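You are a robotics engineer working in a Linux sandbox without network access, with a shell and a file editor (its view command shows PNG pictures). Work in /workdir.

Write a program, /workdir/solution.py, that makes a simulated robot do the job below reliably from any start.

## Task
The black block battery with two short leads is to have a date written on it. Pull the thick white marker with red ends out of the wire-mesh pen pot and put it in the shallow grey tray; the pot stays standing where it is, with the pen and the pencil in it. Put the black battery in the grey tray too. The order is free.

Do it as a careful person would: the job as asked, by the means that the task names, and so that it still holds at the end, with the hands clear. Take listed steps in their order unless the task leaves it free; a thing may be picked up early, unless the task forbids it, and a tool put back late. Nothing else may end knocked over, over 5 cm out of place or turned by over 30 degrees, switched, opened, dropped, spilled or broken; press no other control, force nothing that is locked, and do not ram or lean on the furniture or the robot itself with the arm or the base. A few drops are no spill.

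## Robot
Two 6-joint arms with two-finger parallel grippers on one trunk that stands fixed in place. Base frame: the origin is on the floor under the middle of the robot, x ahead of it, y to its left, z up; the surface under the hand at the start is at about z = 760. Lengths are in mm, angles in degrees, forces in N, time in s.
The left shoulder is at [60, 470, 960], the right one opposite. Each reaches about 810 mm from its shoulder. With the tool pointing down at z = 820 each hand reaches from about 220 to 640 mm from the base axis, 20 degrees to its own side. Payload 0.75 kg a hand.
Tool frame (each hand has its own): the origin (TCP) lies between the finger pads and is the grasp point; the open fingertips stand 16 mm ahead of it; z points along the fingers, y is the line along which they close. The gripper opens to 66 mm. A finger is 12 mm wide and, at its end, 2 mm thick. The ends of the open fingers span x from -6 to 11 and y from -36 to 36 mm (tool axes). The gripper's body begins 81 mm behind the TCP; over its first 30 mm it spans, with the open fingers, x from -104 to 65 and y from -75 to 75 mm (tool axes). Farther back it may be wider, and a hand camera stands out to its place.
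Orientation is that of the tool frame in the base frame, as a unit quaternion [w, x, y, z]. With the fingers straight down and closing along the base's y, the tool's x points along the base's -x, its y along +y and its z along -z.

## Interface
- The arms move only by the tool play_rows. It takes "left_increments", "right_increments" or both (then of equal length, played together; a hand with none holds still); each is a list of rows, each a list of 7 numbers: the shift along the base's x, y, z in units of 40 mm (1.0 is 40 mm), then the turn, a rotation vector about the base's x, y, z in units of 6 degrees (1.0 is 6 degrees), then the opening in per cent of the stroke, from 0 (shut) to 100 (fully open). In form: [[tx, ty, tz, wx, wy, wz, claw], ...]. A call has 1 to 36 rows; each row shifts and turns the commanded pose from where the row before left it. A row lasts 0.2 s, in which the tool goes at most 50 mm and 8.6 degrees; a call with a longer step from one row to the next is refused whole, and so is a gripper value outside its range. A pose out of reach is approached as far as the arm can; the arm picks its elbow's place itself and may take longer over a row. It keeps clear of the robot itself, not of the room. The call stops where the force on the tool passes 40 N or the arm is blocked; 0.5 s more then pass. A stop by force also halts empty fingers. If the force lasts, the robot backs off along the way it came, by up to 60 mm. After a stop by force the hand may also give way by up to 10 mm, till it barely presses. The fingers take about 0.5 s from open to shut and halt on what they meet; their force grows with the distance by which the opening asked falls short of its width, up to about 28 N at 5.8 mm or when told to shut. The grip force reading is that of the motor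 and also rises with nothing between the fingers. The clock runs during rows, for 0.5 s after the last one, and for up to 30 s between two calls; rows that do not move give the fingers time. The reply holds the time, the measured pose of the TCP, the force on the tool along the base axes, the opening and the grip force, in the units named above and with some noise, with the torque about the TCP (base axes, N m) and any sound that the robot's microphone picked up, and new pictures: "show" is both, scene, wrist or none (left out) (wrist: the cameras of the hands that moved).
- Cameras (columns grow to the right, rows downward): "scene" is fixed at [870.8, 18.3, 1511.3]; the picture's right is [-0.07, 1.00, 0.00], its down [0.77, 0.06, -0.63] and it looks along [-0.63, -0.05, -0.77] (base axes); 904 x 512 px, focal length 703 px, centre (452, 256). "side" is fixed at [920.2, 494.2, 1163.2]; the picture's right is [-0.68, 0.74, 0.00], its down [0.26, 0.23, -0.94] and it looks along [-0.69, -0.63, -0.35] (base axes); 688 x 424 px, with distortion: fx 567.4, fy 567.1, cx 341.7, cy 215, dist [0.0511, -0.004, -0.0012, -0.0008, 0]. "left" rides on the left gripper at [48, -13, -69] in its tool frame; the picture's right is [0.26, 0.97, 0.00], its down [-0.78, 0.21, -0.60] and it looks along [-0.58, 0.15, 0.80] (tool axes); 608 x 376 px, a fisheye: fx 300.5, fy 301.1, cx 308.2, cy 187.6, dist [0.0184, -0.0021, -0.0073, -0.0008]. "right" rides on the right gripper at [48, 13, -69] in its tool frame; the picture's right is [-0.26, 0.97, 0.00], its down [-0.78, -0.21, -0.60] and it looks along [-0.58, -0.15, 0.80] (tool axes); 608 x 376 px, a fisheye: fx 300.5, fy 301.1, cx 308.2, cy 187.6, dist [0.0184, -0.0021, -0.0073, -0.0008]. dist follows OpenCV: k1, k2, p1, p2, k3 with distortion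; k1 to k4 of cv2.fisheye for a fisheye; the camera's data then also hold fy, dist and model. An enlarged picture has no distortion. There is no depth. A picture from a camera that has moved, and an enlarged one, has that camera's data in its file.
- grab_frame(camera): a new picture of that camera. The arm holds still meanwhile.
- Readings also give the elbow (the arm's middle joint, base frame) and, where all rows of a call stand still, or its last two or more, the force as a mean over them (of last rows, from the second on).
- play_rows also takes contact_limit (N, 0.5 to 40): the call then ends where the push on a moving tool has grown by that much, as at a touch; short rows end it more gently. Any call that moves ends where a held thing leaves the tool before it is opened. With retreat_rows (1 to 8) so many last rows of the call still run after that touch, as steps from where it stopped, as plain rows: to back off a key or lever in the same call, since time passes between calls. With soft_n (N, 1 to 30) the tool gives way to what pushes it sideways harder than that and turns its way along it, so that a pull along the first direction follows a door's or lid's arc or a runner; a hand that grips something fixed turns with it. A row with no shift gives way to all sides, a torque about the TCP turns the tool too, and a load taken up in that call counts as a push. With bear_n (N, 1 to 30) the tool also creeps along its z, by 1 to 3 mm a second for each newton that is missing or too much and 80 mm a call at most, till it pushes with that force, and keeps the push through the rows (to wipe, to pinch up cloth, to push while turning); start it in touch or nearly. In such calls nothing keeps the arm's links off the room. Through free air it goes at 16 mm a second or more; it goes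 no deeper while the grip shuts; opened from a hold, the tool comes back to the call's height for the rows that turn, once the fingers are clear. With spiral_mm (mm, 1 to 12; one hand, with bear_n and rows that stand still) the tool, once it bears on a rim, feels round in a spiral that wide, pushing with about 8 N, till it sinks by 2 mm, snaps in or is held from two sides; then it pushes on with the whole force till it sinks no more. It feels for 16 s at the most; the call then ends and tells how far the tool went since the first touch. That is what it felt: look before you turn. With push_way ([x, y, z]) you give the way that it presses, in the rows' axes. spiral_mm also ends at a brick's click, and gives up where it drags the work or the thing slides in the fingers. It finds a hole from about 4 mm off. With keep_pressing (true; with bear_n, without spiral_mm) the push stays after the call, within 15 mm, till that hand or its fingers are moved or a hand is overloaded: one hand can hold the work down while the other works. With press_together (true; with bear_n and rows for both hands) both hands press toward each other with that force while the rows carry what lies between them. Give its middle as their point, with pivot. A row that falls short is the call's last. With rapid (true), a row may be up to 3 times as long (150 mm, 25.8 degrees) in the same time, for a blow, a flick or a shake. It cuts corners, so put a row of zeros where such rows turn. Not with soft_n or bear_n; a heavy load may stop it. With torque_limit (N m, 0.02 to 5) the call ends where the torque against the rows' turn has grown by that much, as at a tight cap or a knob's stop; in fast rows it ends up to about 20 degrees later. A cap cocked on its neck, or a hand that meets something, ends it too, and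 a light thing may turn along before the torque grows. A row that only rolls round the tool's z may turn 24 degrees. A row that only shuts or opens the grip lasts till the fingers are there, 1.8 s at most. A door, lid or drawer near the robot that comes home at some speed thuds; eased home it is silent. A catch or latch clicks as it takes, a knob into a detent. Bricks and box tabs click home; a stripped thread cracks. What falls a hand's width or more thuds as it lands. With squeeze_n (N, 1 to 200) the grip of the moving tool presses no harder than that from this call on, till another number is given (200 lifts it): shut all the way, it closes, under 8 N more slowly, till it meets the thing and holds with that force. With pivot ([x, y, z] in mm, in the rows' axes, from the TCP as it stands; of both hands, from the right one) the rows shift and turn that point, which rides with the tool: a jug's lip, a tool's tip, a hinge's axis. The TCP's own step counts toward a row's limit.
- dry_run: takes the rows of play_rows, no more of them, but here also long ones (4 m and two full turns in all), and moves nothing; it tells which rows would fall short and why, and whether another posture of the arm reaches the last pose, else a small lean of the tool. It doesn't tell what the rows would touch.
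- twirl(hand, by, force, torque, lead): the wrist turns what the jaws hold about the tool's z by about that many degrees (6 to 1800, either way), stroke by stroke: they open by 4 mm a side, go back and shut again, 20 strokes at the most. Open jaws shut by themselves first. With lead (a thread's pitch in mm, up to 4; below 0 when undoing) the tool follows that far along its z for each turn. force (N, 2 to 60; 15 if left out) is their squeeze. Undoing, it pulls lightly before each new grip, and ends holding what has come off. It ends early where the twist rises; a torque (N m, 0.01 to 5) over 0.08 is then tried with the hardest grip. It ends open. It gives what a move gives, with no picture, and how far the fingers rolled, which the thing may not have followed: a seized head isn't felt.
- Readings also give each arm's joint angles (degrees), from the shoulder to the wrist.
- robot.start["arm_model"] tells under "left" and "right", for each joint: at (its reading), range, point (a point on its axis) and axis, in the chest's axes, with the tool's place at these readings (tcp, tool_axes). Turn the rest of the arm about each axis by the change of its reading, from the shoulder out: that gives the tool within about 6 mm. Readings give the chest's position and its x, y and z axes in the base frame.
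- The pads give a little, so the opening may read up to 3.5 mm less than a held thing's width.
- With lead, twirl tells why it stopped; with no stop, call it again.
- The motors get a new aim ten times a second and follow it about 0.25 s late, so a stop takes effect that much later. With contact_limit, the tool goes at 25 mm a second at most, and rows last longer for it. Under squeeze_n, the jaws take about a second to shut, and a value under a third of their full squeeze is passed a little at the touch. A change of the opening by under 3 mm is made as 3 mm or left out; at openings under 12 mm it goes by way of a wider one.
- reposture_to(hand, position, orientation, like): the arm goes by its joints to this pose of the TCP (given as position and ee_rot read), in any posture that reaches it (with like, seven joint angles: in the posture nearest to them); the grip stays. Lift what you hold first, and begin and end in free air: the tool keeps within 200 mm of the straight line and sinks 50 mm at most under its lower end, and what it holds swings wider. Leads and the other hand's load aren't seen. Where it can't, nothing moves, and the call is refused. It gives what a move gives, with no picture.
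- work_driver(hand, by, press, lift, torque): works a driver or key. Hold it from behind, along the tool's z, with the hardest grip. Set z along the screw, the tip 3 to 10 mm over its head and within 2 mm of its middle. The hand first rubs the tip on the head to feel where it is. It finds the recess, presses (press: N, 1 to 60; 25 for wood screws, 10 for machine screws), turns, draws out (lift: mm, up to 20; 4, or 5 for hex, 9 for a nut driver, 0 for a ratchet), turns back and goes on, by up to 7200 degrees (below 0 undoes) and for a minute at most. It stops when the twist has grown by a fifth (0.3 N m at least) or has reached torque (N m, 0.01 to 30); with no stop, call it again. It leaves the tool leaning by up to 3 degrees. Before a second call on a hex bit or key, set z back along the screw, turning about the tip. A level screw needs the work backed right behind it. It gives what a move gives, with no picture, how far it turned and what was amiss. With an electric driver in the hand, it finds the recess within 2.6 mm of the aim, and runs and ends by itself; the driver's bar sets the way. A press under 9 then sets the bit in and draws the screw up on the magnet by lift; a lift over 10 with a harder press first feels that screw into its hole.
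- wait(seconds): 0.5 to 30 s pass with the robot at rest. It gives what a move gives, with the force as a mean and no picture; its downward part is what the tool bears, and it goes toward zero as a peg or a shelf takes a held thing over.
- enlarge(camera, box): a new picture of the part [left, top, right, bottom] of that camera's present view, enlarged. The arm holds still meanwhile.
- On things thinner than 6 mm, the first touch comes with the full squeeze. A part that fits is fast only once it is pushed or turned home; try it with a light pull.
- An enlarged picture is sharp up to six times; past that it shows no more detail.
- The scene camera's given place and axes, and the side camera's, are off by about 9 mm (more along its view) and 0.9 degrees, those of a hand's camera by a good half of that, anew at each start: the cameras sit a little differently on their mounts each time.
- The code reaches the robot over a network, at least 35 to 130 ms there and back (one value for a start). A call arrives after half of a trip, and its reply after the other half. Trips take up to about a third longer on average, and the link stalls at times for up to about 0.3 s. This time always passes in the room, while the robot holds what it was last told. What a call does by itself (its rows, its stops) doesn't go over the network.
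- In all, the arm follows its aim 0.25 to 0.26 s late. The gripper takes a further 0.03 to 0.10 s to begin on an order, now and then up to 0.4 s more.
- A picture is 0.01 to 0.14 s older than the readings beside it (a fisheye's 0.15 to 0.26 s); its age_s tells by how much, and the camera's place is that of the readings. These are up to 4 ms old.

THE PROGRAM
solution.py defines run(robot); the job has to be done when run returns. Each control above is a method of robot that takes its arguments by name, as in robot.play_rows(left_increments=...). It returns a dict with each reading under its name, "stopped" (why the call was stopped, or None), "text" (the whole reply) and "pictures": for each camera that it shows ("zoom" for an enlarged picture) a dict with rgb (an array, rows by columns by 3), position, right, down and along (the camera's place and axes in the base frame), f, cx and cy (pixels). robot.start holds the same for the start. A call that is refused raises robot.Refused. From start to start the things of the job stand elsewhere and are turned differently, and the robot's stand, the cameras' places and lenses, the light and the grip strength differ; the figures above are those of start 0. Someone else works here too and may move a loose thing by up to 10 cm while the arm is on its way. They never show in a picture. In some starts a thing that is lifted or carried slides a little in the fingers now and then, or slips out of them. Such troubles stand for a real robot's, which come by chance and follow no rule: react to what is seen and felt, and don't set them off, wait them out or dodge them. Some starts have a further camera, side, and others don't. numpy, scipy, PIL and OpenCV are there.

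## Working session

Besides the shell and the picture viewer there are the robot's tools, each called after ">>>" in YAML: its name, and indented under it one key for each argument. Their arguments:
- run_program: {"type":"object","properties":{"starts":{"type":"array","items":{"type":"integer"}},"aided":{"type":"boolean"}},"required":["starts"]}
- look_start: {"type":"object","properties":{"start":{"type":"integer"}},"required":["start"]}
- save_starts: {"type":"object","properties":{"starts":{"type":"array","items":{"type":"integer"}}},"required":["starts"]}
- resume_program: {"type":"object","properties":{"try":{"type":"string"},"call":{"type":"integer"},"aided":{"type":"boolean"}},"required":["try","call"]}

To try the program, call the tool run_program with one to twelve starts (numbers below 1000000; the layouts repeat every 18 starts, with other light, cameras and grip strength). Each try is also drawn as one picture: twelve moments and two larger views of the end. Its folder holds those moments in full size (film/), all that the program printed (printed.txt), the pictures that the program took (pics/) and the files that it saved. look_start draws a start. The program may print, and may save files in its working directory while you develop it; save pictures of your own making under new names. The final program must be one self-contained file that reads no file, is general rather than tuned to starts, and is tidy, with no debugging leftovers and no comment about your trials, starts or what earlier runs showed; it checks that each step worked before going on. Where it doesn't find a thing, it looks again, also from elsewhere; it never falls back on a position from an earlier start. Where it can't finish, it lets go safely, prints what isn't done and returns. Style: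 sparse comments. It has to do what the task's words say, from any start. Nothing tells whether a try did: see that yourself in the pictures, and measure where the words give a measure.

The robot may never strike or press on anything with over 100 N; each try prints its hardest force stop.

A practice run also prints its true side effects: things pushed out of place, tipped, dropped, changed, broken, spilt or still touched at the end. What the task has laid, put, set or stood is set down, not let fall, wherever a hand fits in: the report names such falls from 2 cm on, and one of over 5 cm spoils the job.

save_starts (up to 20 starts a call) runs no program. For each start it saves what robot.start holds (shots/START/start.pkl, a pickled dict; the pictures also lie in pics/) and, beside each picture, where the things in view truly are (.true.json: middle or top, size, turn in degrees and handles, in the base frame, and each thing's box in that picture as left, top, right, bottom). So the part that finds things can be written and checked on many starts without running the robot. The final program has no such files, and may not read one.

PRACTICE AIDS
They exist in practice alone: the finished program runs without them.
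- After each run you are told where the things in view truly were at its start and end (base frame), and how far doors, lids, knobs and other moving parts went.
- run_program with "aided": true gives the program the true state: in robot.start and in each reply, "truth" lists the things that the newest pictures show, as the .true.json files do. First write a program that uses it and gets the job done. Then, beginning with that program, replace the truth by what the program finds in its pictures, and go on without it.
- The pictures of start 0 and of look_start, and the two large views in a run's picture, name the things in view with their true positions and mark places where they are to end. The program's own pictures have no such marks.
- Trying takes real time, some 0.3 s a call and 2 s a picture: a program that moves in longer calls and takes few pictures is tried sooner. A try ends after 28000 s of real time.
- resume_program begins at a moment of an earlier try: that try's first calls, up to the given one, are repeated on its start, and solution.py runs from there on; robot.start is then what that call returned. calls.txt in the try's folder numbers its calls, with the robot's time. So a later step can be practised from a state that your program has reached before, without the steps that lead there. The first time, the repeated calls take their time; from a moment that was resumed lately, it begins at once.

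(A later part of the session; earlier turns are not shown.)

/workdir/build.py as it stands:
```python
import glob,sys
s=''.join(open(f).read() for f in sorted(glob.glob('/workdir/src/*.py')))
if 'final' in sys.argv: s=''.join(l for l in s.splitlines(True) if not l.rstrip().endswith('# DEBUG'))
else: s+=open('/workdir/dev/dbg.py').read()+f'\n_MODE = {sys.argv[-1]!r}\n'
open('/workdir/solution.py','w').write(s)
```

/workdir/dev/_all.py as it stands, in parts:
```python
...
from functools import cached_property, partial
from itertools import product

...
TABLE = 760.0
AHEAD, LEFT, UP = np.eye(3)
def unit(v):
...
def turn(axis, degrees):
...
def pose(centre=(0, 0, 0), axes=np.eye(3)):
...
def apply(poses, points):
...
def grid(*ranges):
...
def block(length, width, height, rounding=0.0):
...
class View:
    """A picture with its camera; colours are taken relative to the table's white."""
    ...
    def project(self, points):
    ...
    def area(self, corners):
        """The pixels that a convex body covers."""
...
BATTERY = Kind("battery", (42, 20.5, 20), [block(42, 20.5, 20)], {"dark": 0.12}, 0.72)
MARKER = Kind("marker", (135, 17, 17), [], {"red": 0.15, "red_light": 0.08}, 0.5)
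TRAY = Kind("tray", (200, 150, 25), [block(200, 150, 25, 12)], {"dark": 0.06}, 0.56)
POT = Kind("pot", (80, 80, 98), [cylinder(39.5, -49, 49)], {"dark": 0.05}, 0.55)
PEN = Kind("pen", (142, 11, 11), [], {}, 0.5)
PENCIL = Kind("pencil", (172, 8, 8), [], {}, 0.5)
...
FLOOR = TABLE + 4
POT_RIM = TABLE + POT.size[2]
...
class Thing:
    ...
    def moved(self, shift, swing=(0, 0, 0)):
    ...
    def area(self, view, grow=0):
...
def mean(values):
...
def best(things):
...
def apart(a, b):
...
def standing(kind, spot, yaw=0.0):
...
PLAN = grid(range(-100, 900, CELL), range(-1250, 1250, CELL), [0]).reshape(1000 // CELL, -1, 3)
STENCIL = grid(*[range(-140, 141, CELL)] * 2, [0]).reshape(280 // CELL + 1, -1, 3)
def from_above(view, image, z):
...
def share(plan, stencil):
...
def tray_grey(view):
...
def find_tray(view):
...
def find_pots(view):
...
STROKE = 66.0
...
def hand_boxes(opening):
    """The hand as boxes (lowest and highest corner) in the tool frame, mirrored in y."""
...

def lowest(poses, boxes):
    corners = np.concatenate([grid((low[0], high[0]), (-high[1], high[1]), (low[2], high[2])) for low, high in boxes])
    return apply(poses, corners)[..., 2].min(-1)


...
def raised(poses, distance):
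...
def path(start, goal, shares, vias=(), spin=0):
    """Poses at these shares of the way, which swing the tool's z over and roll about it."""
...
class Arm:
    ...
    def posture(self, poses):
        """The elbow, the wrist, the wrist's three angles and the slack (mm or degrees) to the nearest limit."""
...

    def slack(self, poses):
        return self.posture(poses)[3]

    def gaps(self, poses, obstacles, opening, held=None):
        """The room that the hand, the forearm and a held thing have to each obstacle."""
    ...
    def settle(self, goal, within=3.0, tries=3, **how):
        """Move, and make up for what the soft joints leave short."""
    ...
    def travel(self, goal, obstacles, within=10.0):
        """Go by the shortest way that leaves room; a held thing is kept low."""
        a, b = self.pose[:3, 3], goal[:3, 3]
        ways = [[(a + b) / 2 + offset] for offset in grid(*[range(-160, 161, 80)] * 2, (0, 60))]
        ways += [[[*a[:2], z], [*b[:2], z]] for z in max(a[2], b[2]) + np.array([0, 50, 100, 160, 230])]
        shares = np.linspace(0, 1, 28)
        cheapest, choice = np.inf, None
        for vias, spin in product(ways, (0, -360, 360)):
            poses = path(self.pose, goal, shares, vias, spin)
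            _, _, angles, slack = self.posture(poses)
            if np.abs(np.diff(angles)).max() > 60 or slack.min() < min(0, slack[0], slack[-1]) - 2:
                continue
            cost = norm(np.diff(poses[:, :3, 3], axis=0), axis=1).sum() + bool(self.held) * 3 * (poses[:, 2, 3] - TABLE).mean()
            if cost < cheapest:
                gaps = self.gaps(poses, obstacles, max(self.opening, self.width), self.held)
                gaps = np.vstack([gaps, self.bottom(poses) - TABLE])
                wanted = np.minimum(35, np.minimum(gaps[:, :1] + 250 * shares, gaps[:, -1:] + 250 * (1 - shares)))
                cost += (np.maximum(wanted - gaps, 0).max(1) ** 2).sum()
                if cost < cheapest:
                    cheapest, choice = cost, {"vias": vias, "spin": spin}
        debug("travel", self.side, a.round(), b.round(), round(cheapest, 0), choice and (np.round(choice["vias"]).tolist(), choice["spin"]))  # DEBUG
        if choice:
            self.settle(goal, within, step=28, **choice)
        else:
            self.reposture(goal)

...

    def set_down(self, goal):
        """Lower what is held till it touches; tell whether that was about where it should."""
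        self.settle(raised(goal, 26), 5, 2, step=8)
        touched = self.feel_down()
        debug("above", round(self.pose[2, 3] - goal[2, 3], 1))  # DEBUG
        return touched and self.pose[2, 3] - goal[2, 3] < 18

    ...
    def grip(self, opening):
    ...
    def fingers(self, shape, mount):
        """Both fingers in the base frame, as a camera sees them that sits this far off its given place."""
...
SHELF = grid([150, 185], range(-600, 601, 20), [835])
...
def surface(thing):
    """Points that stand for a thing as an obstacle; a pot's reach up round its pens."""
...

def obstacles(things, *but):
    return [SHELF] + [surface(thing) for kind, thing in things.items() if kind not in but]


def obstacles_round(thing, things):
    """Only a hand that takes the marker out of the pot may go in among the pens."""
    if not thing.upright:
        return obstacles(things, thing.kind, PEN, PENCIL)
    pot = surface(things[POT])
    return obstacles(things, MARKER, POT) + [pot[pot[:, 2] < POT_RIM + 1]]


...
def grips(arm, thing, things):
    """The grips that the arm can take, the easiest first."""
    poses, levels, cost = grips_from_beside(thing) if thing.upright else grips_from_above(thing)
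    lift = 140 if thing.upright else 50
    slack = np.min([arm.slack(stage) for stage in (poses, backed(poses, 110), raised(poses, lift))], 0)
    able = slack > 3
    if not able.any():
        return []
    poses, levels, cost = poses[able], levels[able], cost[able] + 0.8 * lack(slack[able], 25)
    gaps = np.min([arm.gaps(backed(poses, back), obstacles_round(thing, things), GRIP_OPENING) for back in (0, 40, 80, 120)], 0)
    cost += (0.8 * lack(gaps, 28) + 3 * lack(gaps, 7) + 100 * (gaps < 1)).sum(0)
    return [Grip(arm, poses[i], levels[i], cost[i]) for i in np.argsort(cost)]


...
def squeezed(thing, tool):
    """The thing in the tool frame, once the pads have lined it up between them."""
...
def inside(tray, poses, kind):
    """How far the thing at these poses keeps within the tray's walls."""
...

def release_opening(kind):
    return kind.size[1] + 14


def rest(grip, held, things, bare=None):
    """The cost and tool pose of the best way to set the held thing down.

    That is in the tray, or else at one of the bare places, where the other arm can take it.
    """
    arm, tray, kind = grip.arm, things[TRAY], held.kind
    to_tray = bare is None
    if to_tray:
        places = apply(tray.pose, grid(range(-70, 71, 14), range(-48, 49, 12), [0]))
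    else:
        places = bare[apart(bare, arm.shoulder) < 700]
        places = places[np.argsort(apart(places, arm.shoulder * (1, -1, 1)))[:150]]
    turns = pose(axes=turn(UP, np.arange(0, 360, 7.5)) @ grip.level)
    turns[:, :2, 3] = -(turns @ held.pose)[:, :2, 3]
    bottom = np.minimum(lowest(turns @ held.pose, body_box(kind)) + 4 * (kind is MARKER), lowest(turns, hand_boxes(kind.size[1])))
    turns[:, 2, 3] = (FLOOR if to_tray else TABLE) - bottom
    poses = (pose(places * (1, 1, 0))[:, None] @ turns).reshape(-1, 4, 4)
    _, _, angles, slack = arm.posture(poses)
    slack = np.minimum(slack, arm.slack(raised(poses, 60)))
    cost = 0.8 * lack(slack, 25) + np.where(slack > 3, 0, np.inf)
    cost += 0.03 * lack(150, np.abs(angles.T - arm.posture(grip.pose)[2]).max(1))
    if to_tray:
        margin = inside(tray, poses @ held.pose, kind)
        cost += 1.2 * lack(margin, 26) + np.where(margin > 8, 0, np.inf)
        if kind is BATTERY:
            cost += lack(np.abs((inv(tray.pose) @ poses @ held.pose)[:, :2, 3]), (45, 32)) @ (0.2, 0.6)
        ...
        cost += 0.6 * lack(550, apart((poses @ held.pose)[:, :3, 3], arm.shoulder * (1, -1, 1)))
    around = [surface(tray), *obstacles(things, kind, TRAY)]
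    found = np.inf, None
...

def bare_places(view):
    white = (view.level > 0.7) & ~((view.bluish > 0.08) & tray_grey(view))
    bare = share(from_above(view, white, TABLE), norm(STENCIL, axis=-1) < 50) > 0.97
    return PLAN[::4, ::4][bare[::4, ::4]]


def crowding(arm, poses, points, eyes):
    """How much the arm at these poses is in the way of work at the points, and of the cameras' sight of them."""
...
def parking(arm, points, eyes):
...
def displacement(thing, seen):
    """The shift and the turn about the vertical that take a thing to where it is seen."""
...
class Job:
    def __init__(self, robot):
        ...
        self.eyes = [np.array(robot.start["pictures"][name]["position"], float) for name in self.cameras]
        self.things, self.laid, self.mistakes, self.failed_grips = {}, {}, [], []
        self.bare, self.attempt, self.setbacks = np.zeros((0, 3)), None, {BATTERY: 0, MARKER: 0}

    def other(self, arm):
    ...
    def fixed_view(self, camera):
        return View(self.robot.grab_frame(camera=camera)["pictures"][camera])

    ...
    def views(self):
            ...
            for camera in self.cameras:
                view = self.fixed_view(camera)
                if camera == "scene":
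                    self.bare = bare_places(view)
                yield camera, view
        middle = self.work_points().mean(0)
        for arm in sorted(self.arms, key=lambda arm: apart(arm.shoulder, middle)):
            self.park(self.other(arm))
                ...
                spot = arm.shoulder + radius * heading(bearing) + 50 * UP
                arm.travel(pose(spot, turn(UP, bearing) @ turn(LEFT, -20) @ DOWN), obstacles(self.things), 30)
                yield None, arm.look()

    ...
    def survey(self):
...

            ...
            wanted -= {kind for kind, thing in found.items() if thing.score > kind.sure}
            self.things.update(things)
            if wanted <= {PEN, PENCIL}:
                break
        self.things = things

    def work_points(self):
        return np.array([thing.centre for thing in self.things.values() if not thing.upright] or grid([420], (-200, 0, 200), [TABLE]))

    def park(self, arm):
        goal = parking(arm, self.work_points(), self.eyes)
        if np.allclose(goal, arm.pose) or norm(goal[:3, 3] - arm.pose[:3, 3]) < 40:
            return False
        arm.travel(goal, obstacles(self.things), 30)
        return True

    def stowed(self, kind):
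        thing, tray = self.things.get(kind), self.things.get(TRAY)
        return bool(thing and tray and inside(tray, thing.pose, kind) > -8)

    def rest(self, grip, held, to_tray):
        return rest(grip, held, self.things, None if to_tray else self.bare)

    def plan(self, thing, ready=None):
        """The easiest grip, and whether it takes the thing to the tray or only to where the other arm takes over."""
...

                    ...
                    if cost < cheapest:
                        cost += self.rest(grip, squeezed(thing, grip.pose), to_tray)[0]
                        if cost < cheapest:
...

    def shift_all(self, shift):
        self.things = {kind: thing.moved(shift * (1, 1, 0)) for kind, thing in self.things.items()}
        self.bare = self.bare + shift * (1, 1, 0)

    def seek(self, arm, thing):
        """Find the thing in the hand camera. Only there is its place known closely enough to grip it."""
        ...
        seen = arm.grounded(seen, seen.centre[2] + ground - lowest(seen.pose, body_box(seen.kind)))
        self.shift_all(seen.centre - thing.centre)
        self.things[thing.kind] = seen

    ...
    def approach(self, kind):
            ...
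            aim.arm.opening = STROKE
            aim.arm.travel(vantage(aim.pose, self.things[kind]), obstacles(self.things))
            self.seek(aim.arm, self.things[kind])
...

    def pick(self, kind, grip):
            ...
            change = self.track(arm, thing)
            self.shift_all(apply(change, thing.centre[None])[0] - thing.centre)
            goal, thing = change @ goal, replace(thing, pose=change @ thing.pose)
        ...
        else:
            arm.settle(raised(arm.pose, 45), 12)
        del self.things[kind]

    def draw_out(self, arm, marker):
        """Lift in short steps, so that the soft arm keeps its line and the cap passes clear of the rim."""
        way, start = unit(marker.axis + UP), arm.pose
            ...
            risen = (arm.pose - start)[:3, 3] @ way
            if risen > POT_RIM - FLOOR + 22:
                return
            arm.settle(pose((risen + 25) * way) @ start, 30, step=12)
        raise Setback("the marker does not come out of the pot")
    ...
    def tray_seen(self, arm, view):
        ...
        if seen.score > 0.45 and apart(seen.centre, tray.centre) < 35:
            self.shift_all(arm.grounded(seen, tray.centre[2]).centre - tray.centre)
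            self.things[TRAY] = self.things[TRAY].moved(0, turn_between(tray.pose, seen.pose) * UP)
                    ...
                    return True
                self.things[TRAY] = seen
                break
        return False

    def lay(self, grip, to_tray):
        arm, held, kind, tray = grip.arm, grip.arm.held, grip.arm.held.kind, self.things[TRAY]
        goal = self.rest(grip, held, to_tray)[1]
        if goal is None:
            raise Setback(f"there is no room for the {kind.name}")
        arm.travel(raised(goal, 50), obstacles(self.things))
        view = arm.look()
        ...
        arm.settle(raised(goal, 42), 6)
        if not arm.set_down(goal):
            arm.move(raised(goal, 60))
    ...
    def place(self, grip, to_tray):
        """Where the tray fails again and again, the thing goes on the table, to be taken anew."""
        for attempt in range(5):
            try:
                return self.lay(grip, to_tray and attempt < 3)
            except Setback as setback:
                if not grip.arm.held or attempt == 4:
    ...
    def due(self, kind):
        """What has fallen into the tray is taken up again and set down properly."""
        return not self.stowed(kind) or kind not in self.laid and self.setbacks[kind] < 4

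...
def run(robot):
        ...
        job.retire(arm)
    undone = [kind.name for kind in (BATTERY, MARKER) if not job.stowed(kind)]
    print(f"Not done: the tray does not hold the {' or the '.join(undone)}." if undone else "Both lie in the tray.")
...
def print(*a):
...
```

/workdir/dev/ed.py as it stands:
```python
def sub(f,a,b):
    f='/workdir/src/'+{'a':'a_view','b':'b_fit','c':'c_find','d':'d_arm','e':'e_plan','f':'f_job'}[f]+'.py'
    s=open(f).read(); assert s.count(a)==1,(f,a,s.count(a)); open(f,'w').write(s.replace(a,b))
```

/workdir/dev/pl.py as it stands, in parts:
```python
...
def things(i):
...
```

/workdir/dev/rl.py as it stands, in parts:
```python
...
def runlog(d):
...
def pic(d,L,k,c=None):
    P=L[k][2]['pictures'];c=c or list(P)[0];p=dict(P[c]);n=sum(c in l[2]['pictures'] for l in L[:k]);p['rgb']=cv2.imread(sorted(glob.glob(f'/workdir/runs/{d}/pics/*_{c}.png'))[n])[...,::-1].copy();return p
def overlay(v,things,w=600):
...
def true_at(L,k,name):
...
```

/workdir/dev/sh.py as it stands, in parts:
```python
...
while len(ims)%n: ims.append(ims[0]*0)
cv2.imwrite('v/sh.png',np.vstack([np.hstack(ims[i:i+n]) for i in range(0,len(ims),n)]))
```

```bash
cd /workdir/dev; cat > e16.py <<'EOF'
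# slides of the held thing in the fingers
from rl import *
def tp(r,side):
    w,x,y,z=r[side+'_ee_rot'];return pose(r[side+'_position'],Rotation.from_quat([x,y,z,w]).as_matrix())
n={'marker pen':0,'torch battery':0}
for d in sorted(sum([glob.glob(f'runs/{n}_start*') for n in sys.argv[1:]],[])):
    d=os.path.basename(d);L=runlog(d);prev=None
    for k,(name,args,r) in enumerate(L):
        if name!='play_rows': continue
        key=[a for a in args if a.endswith('increments')][0];side=key.split('_')[0];w=r[side+'_gripper_width']
        if not(args[key][0][6]==0 and 12<w<25):
            if prev is not None and w<5 and all(x[6]==0 for x in args[key]): print(d,k,'SLIP',nm,r['stopped'])
            prev=None;continue
        nm='marker pen' if w<18 else 'torch battery';t=true_at(L,k,nm)
        if not t: continue
        rel=apply(inv(tp(r,side)),np.array([t['centre']],float))[0]
        if prev is None: n[nm]+=1
        elif norm(rel-prev)>9: print(d,k,nm,prev.round(),rel.round(),'tilt',t['tilt'],'rows',len(args[key]),'z',t['centre'][2])
        prev=rel
print(n)
EOF
OMP_NUM_THREADS=1 python e16.py 013 014 015 016 017 018 019 020 021
```

```text
013_start3 15 torch battery [-3.  9.  6.] [-3.  8. 21.] tilt 4 rows 3 z 799.0
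013_start3 16 SLIP torch battery stopped in row 17 (right hand): the held thing left the tool; the commanded pose is now the measured one
013_start3 74 marker pen [37.  5. 13.] [45. -1. 18.] tilt 116 rows 22 z 857.0
013_start7 76 marker pen [45.  3. 16.] [50. -4. 21.] tilt 128 rows 25 z 852.0
013_start8 54 torch battery [ 20. -14.   9.] [ 2. -4. 12.] tilt 13 rows 33 z 847.0
013_start8 84 marker pen [41. -8. 33.] [33. -3. 28.] tilt 106 rows 17 z 865.0
013_start9 48 marker pen [50. -6. 28.] [38.  7. 30.] tilt 127 rows 33 z 850.0
014_start10 57 torch battery [19. -8.  5.] [ 15. -16.   8.] tilt 7 rows 25 z 833.0
014_start10 92 marker pen [-29.  -5.  15.] [-43.  -1.  13.] tilt 151 rows 19 z 953.0
014_start10 93 marker pen [-43.  -1.  13.] [-41.   8.  18.] tilt 109 rows 19 z 838.0
014_start11 43 marker pen [47. -8. 35.] [38. -1. 35.] tilt 105 rows 21 z 850.0
014_start12 15 torch battery [1. 3. 8.] [ 8. 15.  4.] tilt 11 rows 27 z 845.0
014_start12 42 torch battery [ 21. -15.   4.] [24. -4.  4.] tilt 1 rows 27 z 852.0
014_start13 60 marker pen [58. -8. 25.] [51.  2. 24.] tilt 99 rows 21 z 983.0
014_start13 61 marker pen [51.  2. 24.] [47. -5. 25.] tilt 129 rows 20 z 860.0
014_start16 28 torch battery [  7. -18.  24.] [14. -9. 31.] tilt 48 rows 26 z 856.0
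015_start16 35 marker pen [-46.  13.  42.] [-33.   5.  46.] tilt 140 rows 22 z 925.0
015_start76 62 marker pen [ 61. -11.  24.] [51.  1. 17.] tilt 118 rows 23 z 857.0
015_start95 21 torch battery [ 16. -10.  -1.] [22.  1.  4.] tilt 14 rows 18 z 833.0
016_start16 91 marker pen [-52.  12.  37.] [-38.   4.  38.] tilt 148 rows 21 z 932.0
016_start201 88 marker pen [38.  8. 11.] [47. -1. 15.] tilt 107 rows 21 z 855.0
016_start202 48 marker pen [-53.   8.  36.] [-41.   4.  37.] tilt 154 rows 24 z 961.0
016_start203 20 torch battery [ 16. -11.   1.] [ 21. -10.  14.] tilt 11 rows 4 z 781.0
016_start203 22 torch battery [ 22. -11.  15.] [23.  0. 15.] tilt 14 rows 20 z 824.0
016_start206 103 marker pen [ 56. -12.  21.] [46. -6. 20.] tilt 103 rows 18 z 869.0
016_start206 151 torch battery [ 17. -14.   5.] [ 10. -11.  -4.] tilt 10 rows 18 z 844.0
016_start206 178 torch battery [-12.  -3.   6.] [-2.  3.  6.] tilt 3 rows 16 z 833.0
016_start207 90 marker pen [51. -6. 26.] [41.  7. 25.] tilt 128 rows 31 z 849.0
016_start208 101 marker pen [-26.  -6.  14.] [-41.  -1.  12.] tilt 151 rows 19 z 949.0
016_start208 102 marker pen [-41.  -1.  12.] [-39.   8.  17.] tilt 109 rows 19 z 840.0
017_start203 21 torch battery [  5. -10.   6.] [ 9. -1. 10.] tilt 14 rows 18 z 835.0
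017_start205 76 marker pen [47.  5. 21.] [49. -3. 31.] tilt 105 rows 22 z 841.0
017_start206 65 torch battery [19. -9.  6.] [  4. -18.   9.] tilt 3 rows 19 z 831.0
017_start206 66 torch battery [  4. -18.   9.] [ 0. -5.  7.] tilt 5 rows 18 z 836.0
017_start206 96 marker pen [ 56. -11.  23.] [47. -4. 21.] tilt 103 rows 18 z 866.0
017_start207 46 marker pen [52. -6. 27.] [42.  7. 27.] tilt 129 rows 31 z 848.0
017_start209 18 torch battery [ 19. -15.   7.] [20. -0.  6.] tilt 8 rows 26 z 843.0
017_start210 24 torch battery [-8. -8. 19.] [-14.   6.  16.] tilt 4 rows 14 z 846.0
017_start210 47 SLIP torch battery stopped in row 3 (left hand): the held thing left the tool; the commanded pose is now the measured one
017_start210 98 marker pen [-43.   3.  32.] [-35.  -2.  25.] tilt 112 rows 17 z 858.0
017_start211 56 marker pen [ 54. -11.  24.] [49.  1. 25.] tilt 74 rows 20 z 921.0
018_start214 96 marker pen [-47.  12.  42.] [-34.   5.  44.] tilt 141 rows 21 z 927.0
018_start218 247 marker pen [  5. -14.  21.] [ 3.  2. 16.] tilt 59 rows 28 z 878.0
019_start216 60 torch battery [ 10. -12.   4.] [ 10. -10.  18.] tilt 3 rows 10 z 834.0
019_start221 54 marker pen [-37.   6.  29.] [-64.   5.  42.] tilt 91 rows 8 z 833.0
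019_start221 67 SLIP marker pen None
020_start224 54 torch battery [ 25. -11.  14.] [ 5. -3. 19.] tilt 16 rows 36 z 843.0
020_start224 106 marker pen [  2. -14.  -6.] [ 8.  2. -7.] tilt 152 rows 21 z 846.0
020_start225 73 marker pen [49. -4. 28.] [37.  9. 36.] tilt 91 rows 26 z 840.0
020_start226 19 torch battery [1. 9. 4.] [-12.  18.   4.] tilt 17 rows 26 z 831.0
020_start226 20 torch battery [-12.  18.   4.] [-10.  -2.   4.] tilt 2 rows 26 z 839.0
020_start226 81 marker pen [-29.  -9.  11.] [-29.   8.  24.] tilt 93 rows 20 z 851.0
020_start227 19 torch battery [ 13. -15.   8.] [18. -4.  8.] tilt 4 rows 19 z 842.0
020_start227 72 marker pen [-51.   9.  35.] [-44.  -9.  36.] tilt 91 rows 28 z 852.0
020_start228 53 torch battery [0. 2. 6.] [ -2. -11.  10.] tilt 40 rows 20 z 835.0
020_start228 109 marker pen [-44.   6.  21.] [-36.  -0.  19.] tilt 93 rows 17 z 856.0
020_start232 34 torch battery [-3.  3. 16.] [-8. 14. 18.] tilt 39 rows 31 z 839.0
020_start232 35 torch battery [-8. 14. 18.] [-1.  2. 14.] tilt 11 rows 31 z 842.0
020_start232 89 marker pen [-45.  12.  38.] [-40.  -7.  22.] tilt 104 rows 20 z 861.0
021_start233 73 marker pen [-42.   6.  33.] [-39.  -2.  28.] tilt 92 rows 20 z 860.0
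021_start236 94 marker pen [-17.   4.  12.] [-8. -3. 25.] tilt 26 rows 18 z 819.0
021_start237 54 torch battery [-0. 11.  5.] [ 0. 11. 22.] tilt 33 rows 8 z 820.0
{'marker pen': 102, 'torch battery': 117}
```

```bash
cd /workdir/dev; cat > e17.py <<'EOF'
from rl import *
from pl import things as true_things
def chart(view,things):
    known=np.any([view.area(surface(t)) for t in things.values()],0)
    plain=(view.level>0.55)&(np.ptp(view.tone,axis=2)<0.25*view.level)
    clear=ndimage.binary_erosion(plain,iterations=3,border_value=1)|ndimage.binary_dilation(known,iterations=20)
    heights=TABLE+np.array([15,40,65,90])
    shows=np.array([from_above(view,clear,z)[::6,::6]>0.5 for z in heights])
    covered=~np.logical_or.accumulate(shows)&np.logical_or.accumulate(shows[0])
    points=(PLAN[::6,::6]+heights[:,None,None,None]*UP)[1:][covered[1:]]
    near=apart(points[:,None],np.array([t.centre for t in things.values()])).min(1)
    return points[near<280],clear
ims=[]
ds=sorted(sum([glob.glob(f'runs/{n}_start*') for n in sys.argv[1:]],[]))
for d in ds:
    d=os.path.basename(d);L=runlog(d);i=int(d.split('start')[1]);p=lay(i%18)['pen pot'];R=turn(UP,p['yaw']+90)
    c=np.array(p['centre'])*(1,1,0)+R@[150,320,0]
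    k=[k for k,l in enumerate(L) if l[0]=='grab_frame' and 'scene' in l[2]['pictures']][0]
    v=View(pic(d,L,k));th={}
    pot=best(find_pots(v));tray=find_tray(v);t=true_at(L,k,'torch battery');sh=(pot.centre-p['centre'])*(1,1,0)
    th={POT:pot,TRAY:tray,BATTERY:standing(BATTERY,np.array(t['centre'])+sh,t['yaw'])}
    P,clear=chart(v,th);top=P[P[:,2]>845]
    print(d,len(P),'torch',apart(top,c+sh).min().round() if len(top) else None,'nearest to bat/tray',norm(P-th[BATTERY].centre,axis=1).min().round(),norm(P[:,None]-surface(tray),axis=-1).min().round())
    im=np.uint8(255*np.clip(v.picture['rgb']/v.white.mean()*.8,0,1)**.8)[...,::-1].copy()
    for q in P:
        x,y=v.project(q).round().astype(int);cv2.circle(im,(int(x),int(y)),2,{800:(0,255,0),825:(0,255,255),850:(0,0,255)}[int(q[2])],-1)
    cv2.putText(im,d,(5,25),0,.8,(0,255,0),2);ims.append(cv2.resize(im,(600,340),interpolation=cv2.INTER_AREA))
ims=ims[:9]
while len(ims)%3: ims.append(ims[0]*0)
cv2.imwrite('v/sh.png',np.vstack([np.hstack(ims[i:i+3]) for i in range(0,len(ims),3)]))
EOF
OMP_NUM_THREADS=1 python e17.py 020 021
```

```text
020_start222 389 torch 15.0 nearest to bat/tray 125.0 123.0
020_start224 493 torch 234.0 nearest to bat/tray 230.0 38.0
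020_start225 317 torch 7.0 nearest to bat/tray 112.0 97.0
020_start226 503 torch 15.0 nearest to bat/tray 87.0 114.0
020_start227 174 torch 11.0 nearest to bat/tray 139.0 76.0
020_start228 442 torch 9.0 nearest to bat/tray 114.0 101.0
020_start229 377 torch 12.0 nearest to bat/tray 116.0 130.0
020_start230 401 torch 17.0 nearest to bat/tray 155.0 52.0
020_start231 212 torch 15.0 nearest to bat/tray 233.0 45.0
020_start232 573 torch 135.0 nearest to bat/tray 106.0 145.0
021_start231 212 torch 15.0 nearest to bat/tray 233.0 45.0
021_start233 347 torch 7.0 nearest to bat/tray 186.0 91.0
021_start234 249 torch 5.0 nearest to bat/tray 157.0 72.0
021_start235 111 torch 12.0 nearest to bat/tray 254.0 111.0
021_start236 559 torch 11.0 nearest to bat/tray 106.0 119.0
021_start237 449 torch 5.0 nearest to bat/tray 116.0 61.0
021_start238 445 torch 5.0 nearest to bat/tray 105.0 52.0
021_start239 381 torch 5.0 nearest to bat/tray 121.0 144.0
```

View /workdir/v/sh.png

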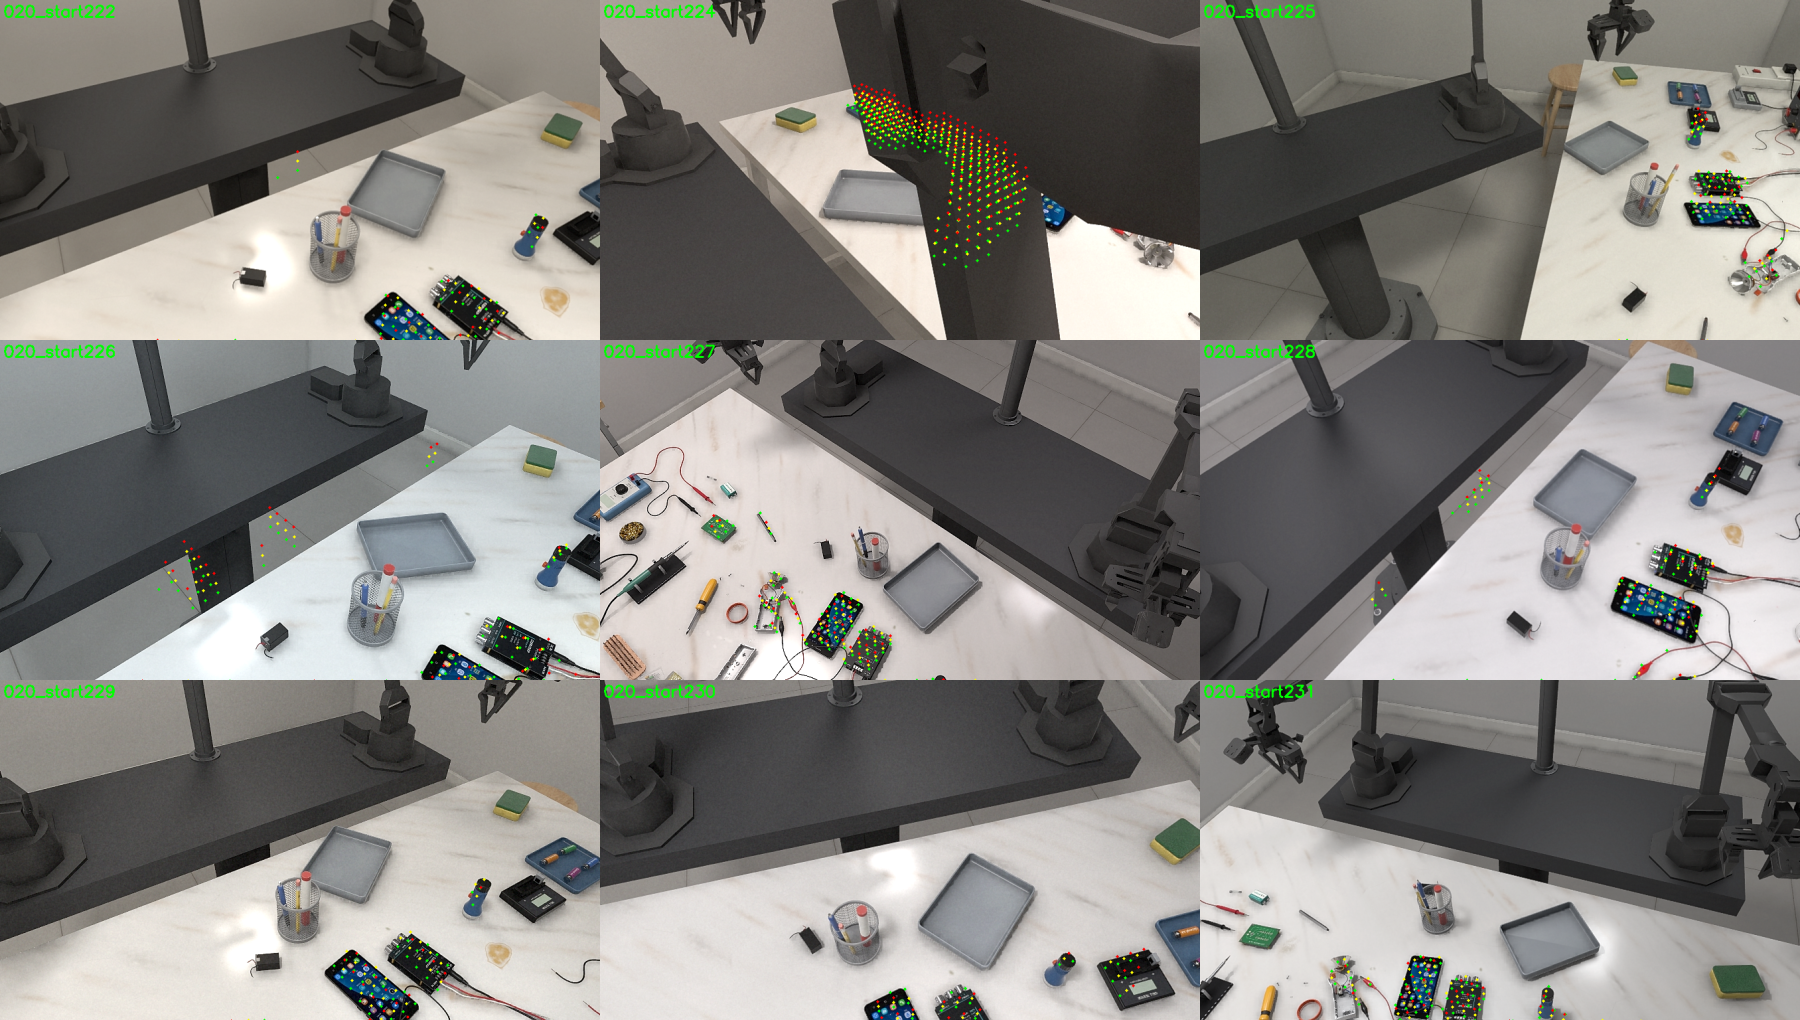

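```bash
cd /workdir/dev; sed -i 's/^ims=ims\[:9\]/ims=ims[9:18]/' e17.py; OMP_NUM_THREADS=1 python e17.py 020 021 >/dev/null
```

```text
(no output)
```

View /workdir/v/sh.png

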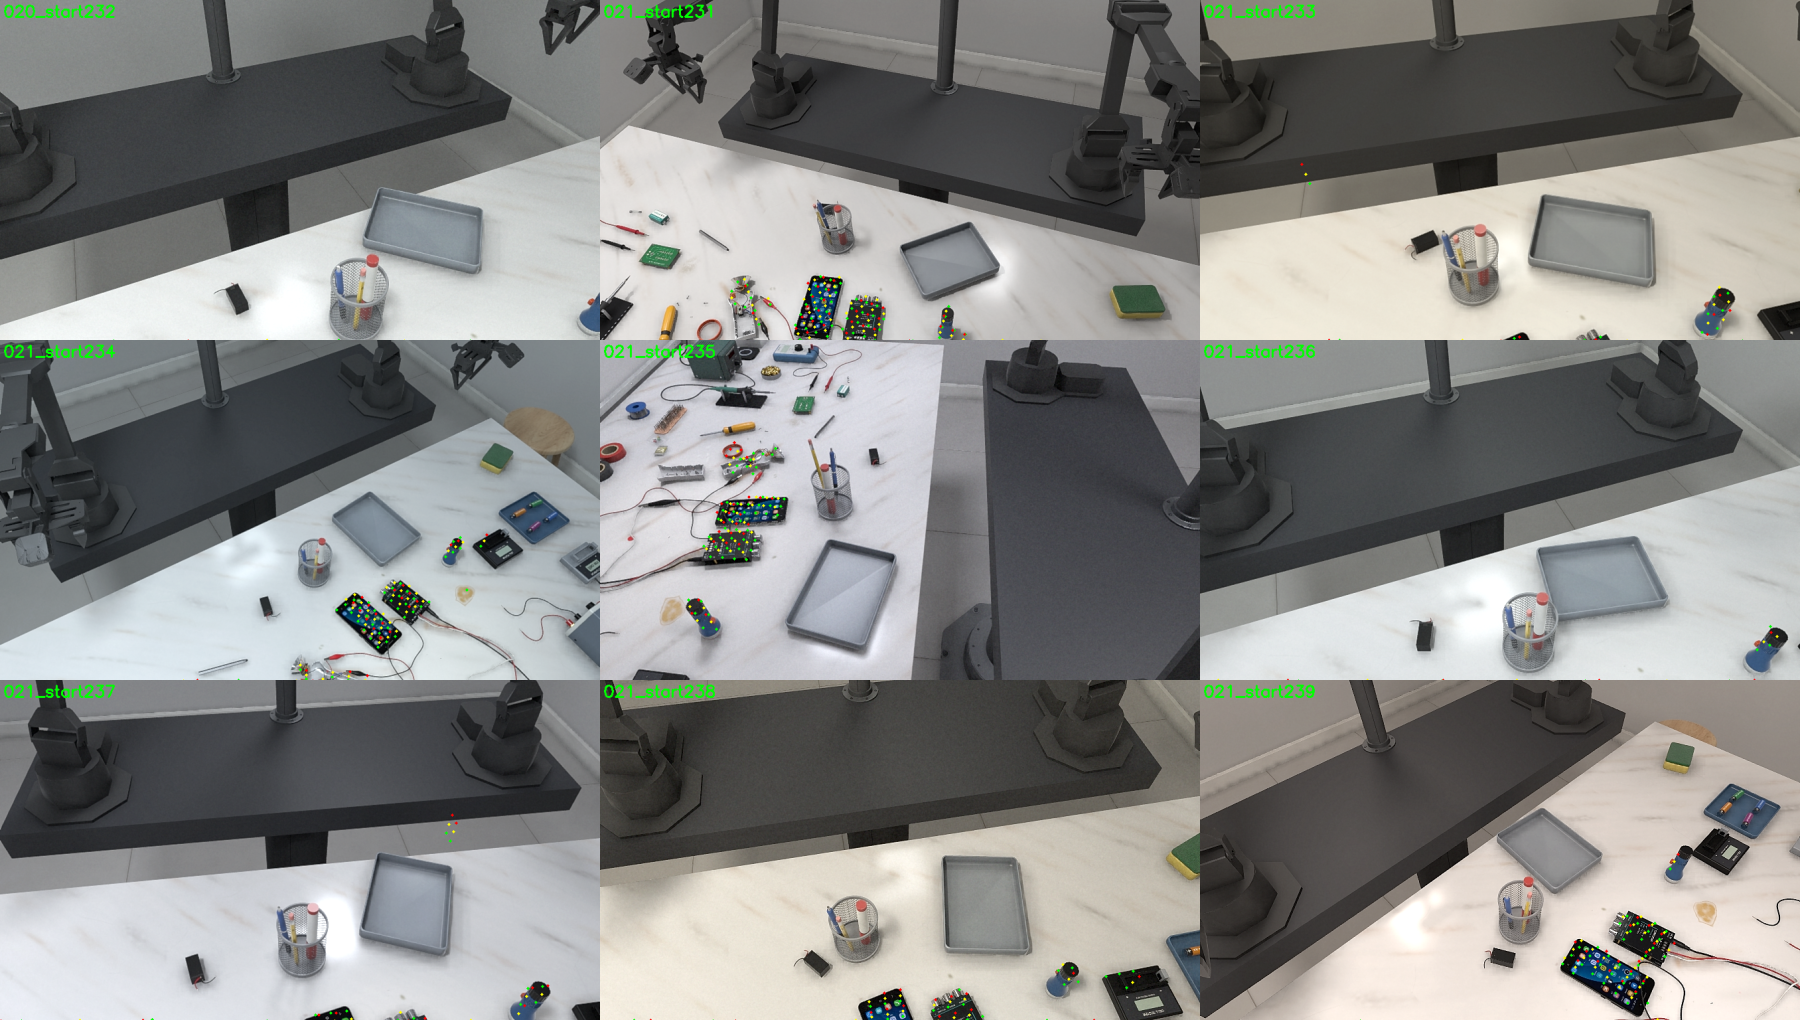

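```bash
cd /workdir/dev && cat > e_.py <<'EOF'
from ed import sub
# ---- the table as one object
sub('e','''def obstacles(things, *but):
    return [SHELF] + [surface(thing) for kind, thing in things.items() if kind not in but]


def obstacles_round(thing, things):
    """Only a hand that takes the marker out of the pot may go in among the pens."""
    if not thing.upright:
        return obstacles(things, thing.kind, PEN, PENCIL)
    pot = surface(things[POT])
    return obstacles(things, MARKER, POT) + [pot[pot[:, 2] < POT_RIM + 1]]
''','''class Things(dict):
    """The known things by their kinds, the table's bare places, and the bounds of whatever else is on it."""
    bare = clutter = np.zeros((0, 3))

    def chart(self, view, arms):
        """Something may stand wherever the table's top is hidden, as high as it stays hidden."""
        white = (view.level > 0.7) & ~((view.bluish > 0.08) & tray_grey(view))
        flat = from_above(view, white, TABLE)
        self.bare = PLAN[::4, ::4][share(flat, norm(STENCIL, axis=-1) < 50)[::4, ::4] > 0.97]
        plain = (view.level > 0.55) & (np.ptp(view.tone, axis=2) < 0.25 * view.level)
        known = np.any([view.area(body) for body in [*map(surface, self.values()), *chain(*map(Arm.links, arms))]], 0)
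        clear = ndimage.binary_erosion(plain, iterations=3, border_value=1) | ndimage.binary_dilation(known, iterations=20)
        hidden, bounds = np.logical_or.accumulate(flat[::6, ::6] > 0.5), []
        for z in TABLE + np.array([15, 40, 65, 90]):
            hidden &= from_above(view, clear, z)[::6, ::6] < 0.5
            bounds.append(PLAN[::6, ::6][hidden & ~ndimage.binary_erosion(hidden)] + z * UP)
        bounds = np.concatenate(bounds[1:])
        self.clutter = bounds[apart(bounds[:, None], self.middles()).min(1) < 340]

    def middles(self):
        return np.array([thing.centre for thing in self.values() if not thing.upright] or grid([420], (-200, 0, 200), [TABLE]))

    def shift(self, by):
        by = by * (1, 1, 0)
        self.update({kind: thing.moved(by) for kind, thing in self.items()})
        self.bare, self.clutter = self.bare + by, self.clutter + by

    def stowed(self, kind):
        return {kind, TRAY} <= self.keys() and inside(self[TRAY], self[kind].pose, kind) > -8

    def obstacles(self, *but):
        return [*filter(len, [SHELF, self.clutter]), *(surface(thing) for kind, thing in self.items() if kind not in but)]

    def obstacles_round(self, thing):
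        """Only a hand that takes the marker out of the pot may go in among the pens."""
        if not thing.upright:
            return self.obstacles(thing.kind, PEN, PENCIL)
        pot = surface(self[POT])
        return self.obstacles(MARKER, POT) + [pot[pot[:, 2] < POT_RIM + 1]]
''')
sub('e','obstacles_round(thing, things), GRIP','things.obstacles_round(thing), GRIP')
sub('e','''def rest(grip, held, things, bare=None):''','''def rest(grip, held, things, to_tray):''')
sub('e','''    to_tray = bare is None
''','')
sub('e','''bare[apart(bare, arm.shoulder) < 700]''','''things.bare[apart(things.bare, arm.shoulder) < 700]''')
sub('e','*obstacles(things, kind, TRAY)]','*things.obstacles(kind, TRAY)]')
sub('e','''def bare_places(view):
    white = (view.level > 0.7) & ~((view.bluish > 0.08) & tray_grey(view))
    bare = share(from_above(view, white, TABLE), norm(STENCIL, axis=-1) < 50) > 0.97
    return PLAN[::4, ::4][bare[::4, ::4]]


''','')
sub('e','''def release_opening(kind):
''','''def carrying_height(kind):
    """A long thing hangs lower if it swings in the fingers."""
    return 31 + 0.44 * kind.size[0]


def release_opening(kind):
''')
sub('e','arm.slack(raised(poses, 60))','arm.slack(raised(poses, carrying_height(kind)))')
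sub('e','lift = 140 if thing.upright else 50','lift = 140 if thing.upright else carrying_height(thing.kind)')
sub('a','from itertools import product','from itertools import chain, product')
sub('d','''    def slack(self, poses):
''','''    def links(self):
        """Convex bodies round the arm as it stands."""
        joints = [self.shoulder - 130 * UP, self.shoulder, *self.posture(self.pose)[:2]]
        links = [np.vstack([joint + block(90, 90, 90) for joint in pair]) for pair in zip(joints, joints[1:])]
        return [*links, apply(self.pose, box_corners(hand_boxes(STROKE)))]

    def slack(self, poses):
''')
sub('d','''def lowest(poses, boxes):
    corners = np.concatenate([grid((low[0], high[0]), (-high[1], high[1]), (low[2], high[2])) for low, high in boxes])
    return apply(poses, corners)[..., 2].min(-1)
''','''def box_corners(boxes):
    return np.concatenate([grid((low[0], high[0]), (-high[1], high[1]), (low[2], high[2])) for low, high in boxes])


def lowest(poses, boxes):
    return apply(poses, box_corners(boxes))[..., 2].min(-1)
''')
sub('d','''    def set_down(self, goal):''','''    def set_down(self, goal, leeway):''')
sub('d','''goal[2, 3] < 18''','''goal[2, 3] < leeway''')
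sub('d','''            cost = norm(np.diff(poses[:, :3, 3], axis=0), axis=1).sum() + bool(self.held) * 3 * (poses[:, 2, 3] - TABLE).mean()
''','''            length = norm(np.diff(poses[:, :3, 3], axis=0), axis=1).sum()
            cost = length + bool(self.held) * 3 * (poses[:, 2, 3] - TABLE).mean()
''')
sub('d','''np.minimum(gaps[:, :1] + 250 * shares, gaps[:, -1:] + 250 * (1 - shares)))''','''np.minimum(gaps[:, :1] + ramp * shares, gaps[:, -1:] + ramp * (1 - shares)))''')
sub('d','''        shares = np.linspace(0, 1, 28)
''','''        shares, ramp = np.linspace(0, 1, 28), 250
''')
# ---- job
sub('f','''        self.things, self.laid, self.mistakes, self.failed_grips = {}, {}, [], []
        self.bare, self.attempt, self.setbacks = np.zeros((0, 3)), None, {BATTERY: 0, MARKER: 0}
''','''        self.things, self.laid, self.mistakes, self.failed_grips = Things(), {}, [], []
        self.attempt, self.setbacks = None, {BATTERY: 0, MARKER: 0}
''')
sub('f','''                view = self.fixed_view(camera)
                if camera == "scene":
                    self.bare = bare_places(view)
                yield camera, view
        middle = self.work_points().mean(0)
''','''                yield camera, self.fixed_view(camera)
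        middle = self.things.middles().mean(0)
''')
sub('f','''DOWN), obstacles(self.things), 30)''','''DOWN), self.things.obstacles(), 30)''')
sub('f','''            self.things.update(things)
            if wanted <= {PEN, PENCIL}:
                break
        self.things = things

    def work_points(self):
        return np.array([thing.centre for thing in self.things.values() if not thing.upright] or grid([420], (-200, 0, 200), [TABLE]))
''','''            self.things.update(things)
            if camera == "scene":
                self.things.chart(view, self.arms)
            if wanted <= {PEN, PENCIL}:
                break
        for kind in self.things.keys() - things.keys():
            del self.things[kind]
''')
sub('f','parking(arm, self.work_points(), self.eyes)','parking(arm, self.things.middles(), self.eyes)')
sub('f','''arm.travel(goal, obstacles(self.things), 30)''','''arm.travel(goal, self.things.obstacles(), 30)''')
sub('f','''    def stowed(self, kind):
        thing, tray = self.things.get(kind), self.things.get(TRAY)
        return bool(thing and tray and inside(tray, thing.pose, kind) > -8)

    def rest(self, grip, held, to_tray):
        return rest(grip, held, self.things, None if to_tray else self.bare)

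''','')
sub('f','self.rest(grip, squeezed(thing, grip.pose), to_tray)','rest(grip, squeezed(thing, grip.pose), self.things, to_tray)')
sub('f','''    def shift_all(self, shift):
        self.things = {kind: thing.moved(shift * (1, 1, 0)) for kind, thing in self.things.items()}
        self.bare = self.bare + shift * (1, 1, 0)

''','')
sub('f','self.shift_all(seen.centre','self.things.shift(seen.centre')
sub('f','self.shift_all(apply','self.things.shift(apply')
sub('f','self.shift_all(arm.grounded','self.things.shift(arm.grounded')
sub('f','self.things[kind]), obstacles(self.things))','self.things[kind]), self.things.obstacles())')
sub('f','''arm.settle(raised(arm.pose, 45), 12)''','''arm.settle(raised(arm.pose, carrying_height(kind) - 5), 12)''')
sub('f','''        """Lift in short steps, so that the soft arm keeps its line and the cap passes clear of the rim."""''','''        """Lift in short steps, so that the soft arm keeps its line; then draw back from the pens."""''')
sub('f','''            if risen > POT_RIM - FLOOR + 22:
                return
''','''            if risen > POT_RIM - FLOOR + 22:
                return arm.settle(pose(-70 * unit(start[:3, 2] * (1, 1, 0))) @ arm.pose, 30)
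''')
sub('f','''                self.things[TRAY] = seen
                break
''','''                for kind in [*filter(self.things.stowed, self.laid), TRAY]:
                    self.things[kind] = replace(self.things[kind], pose=displacement(tray, seen) @ self.things[kind].pose)
                break
''')
sub('f','''    def lay(self, grip, to_tray):''','''    def lay(self, grip, to_tray, leeway):''')
sub('f','goal = self.rest(grip, held, to_tray)[1]','goal = rest(grip, held, self.things, to_tray)[1]')
sub('f','arm.travel(raised(goal, 50), obstacles(self.things))','arm.travel(raised(goal, carrying_height(kind)), self.things.obstacles())')
sub('f','arm.set_down(goal):','arm.set_down(goal, leeway):')
sub('f','''        """Where the tray fails again and again, the thing goes on the table, to be taken anew."""
        for attempt in range(5):
            try:
                return self.lay(grip, to_tray and attempt < 3)
''','''        """An early touch is the tray's rim, or, if it comes again, a thing that has slid in the fingers.

        Where the tray fails again and again, the thing goes on the table, to be taken anew.
        """
        for attempt in range(5):
            try:
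                return self.lay(grip, to_tray and attempt < 3, 18 if to_tray and not attempt else 34)
''')
sub('f','return not self.stowed(kind) or','return not self.things.stowed(kind) or')
sub('f','if not job.stowed(kind)','if not job.things.stowed(kind)')
EOF
python e_.py && cd .. && python build.py && grep -n "obstacles(\|shift_all\|work_points\|self.bare" src/*.py | grep -v "things.obstacles\|self.obstacles"
```

```text
src/e_plan.py:39:        self.bare = PLAN[::4, ::4][share(flat, norm(STENCIL, axis=-1) < 50)[::4, ::4] > 0.97]
src/e_plan.py:56:        self.bare, self.clutter = self.bare + by, self.clutter + by
src/e_plan.py:61:    def obstacles(self, *but):
```

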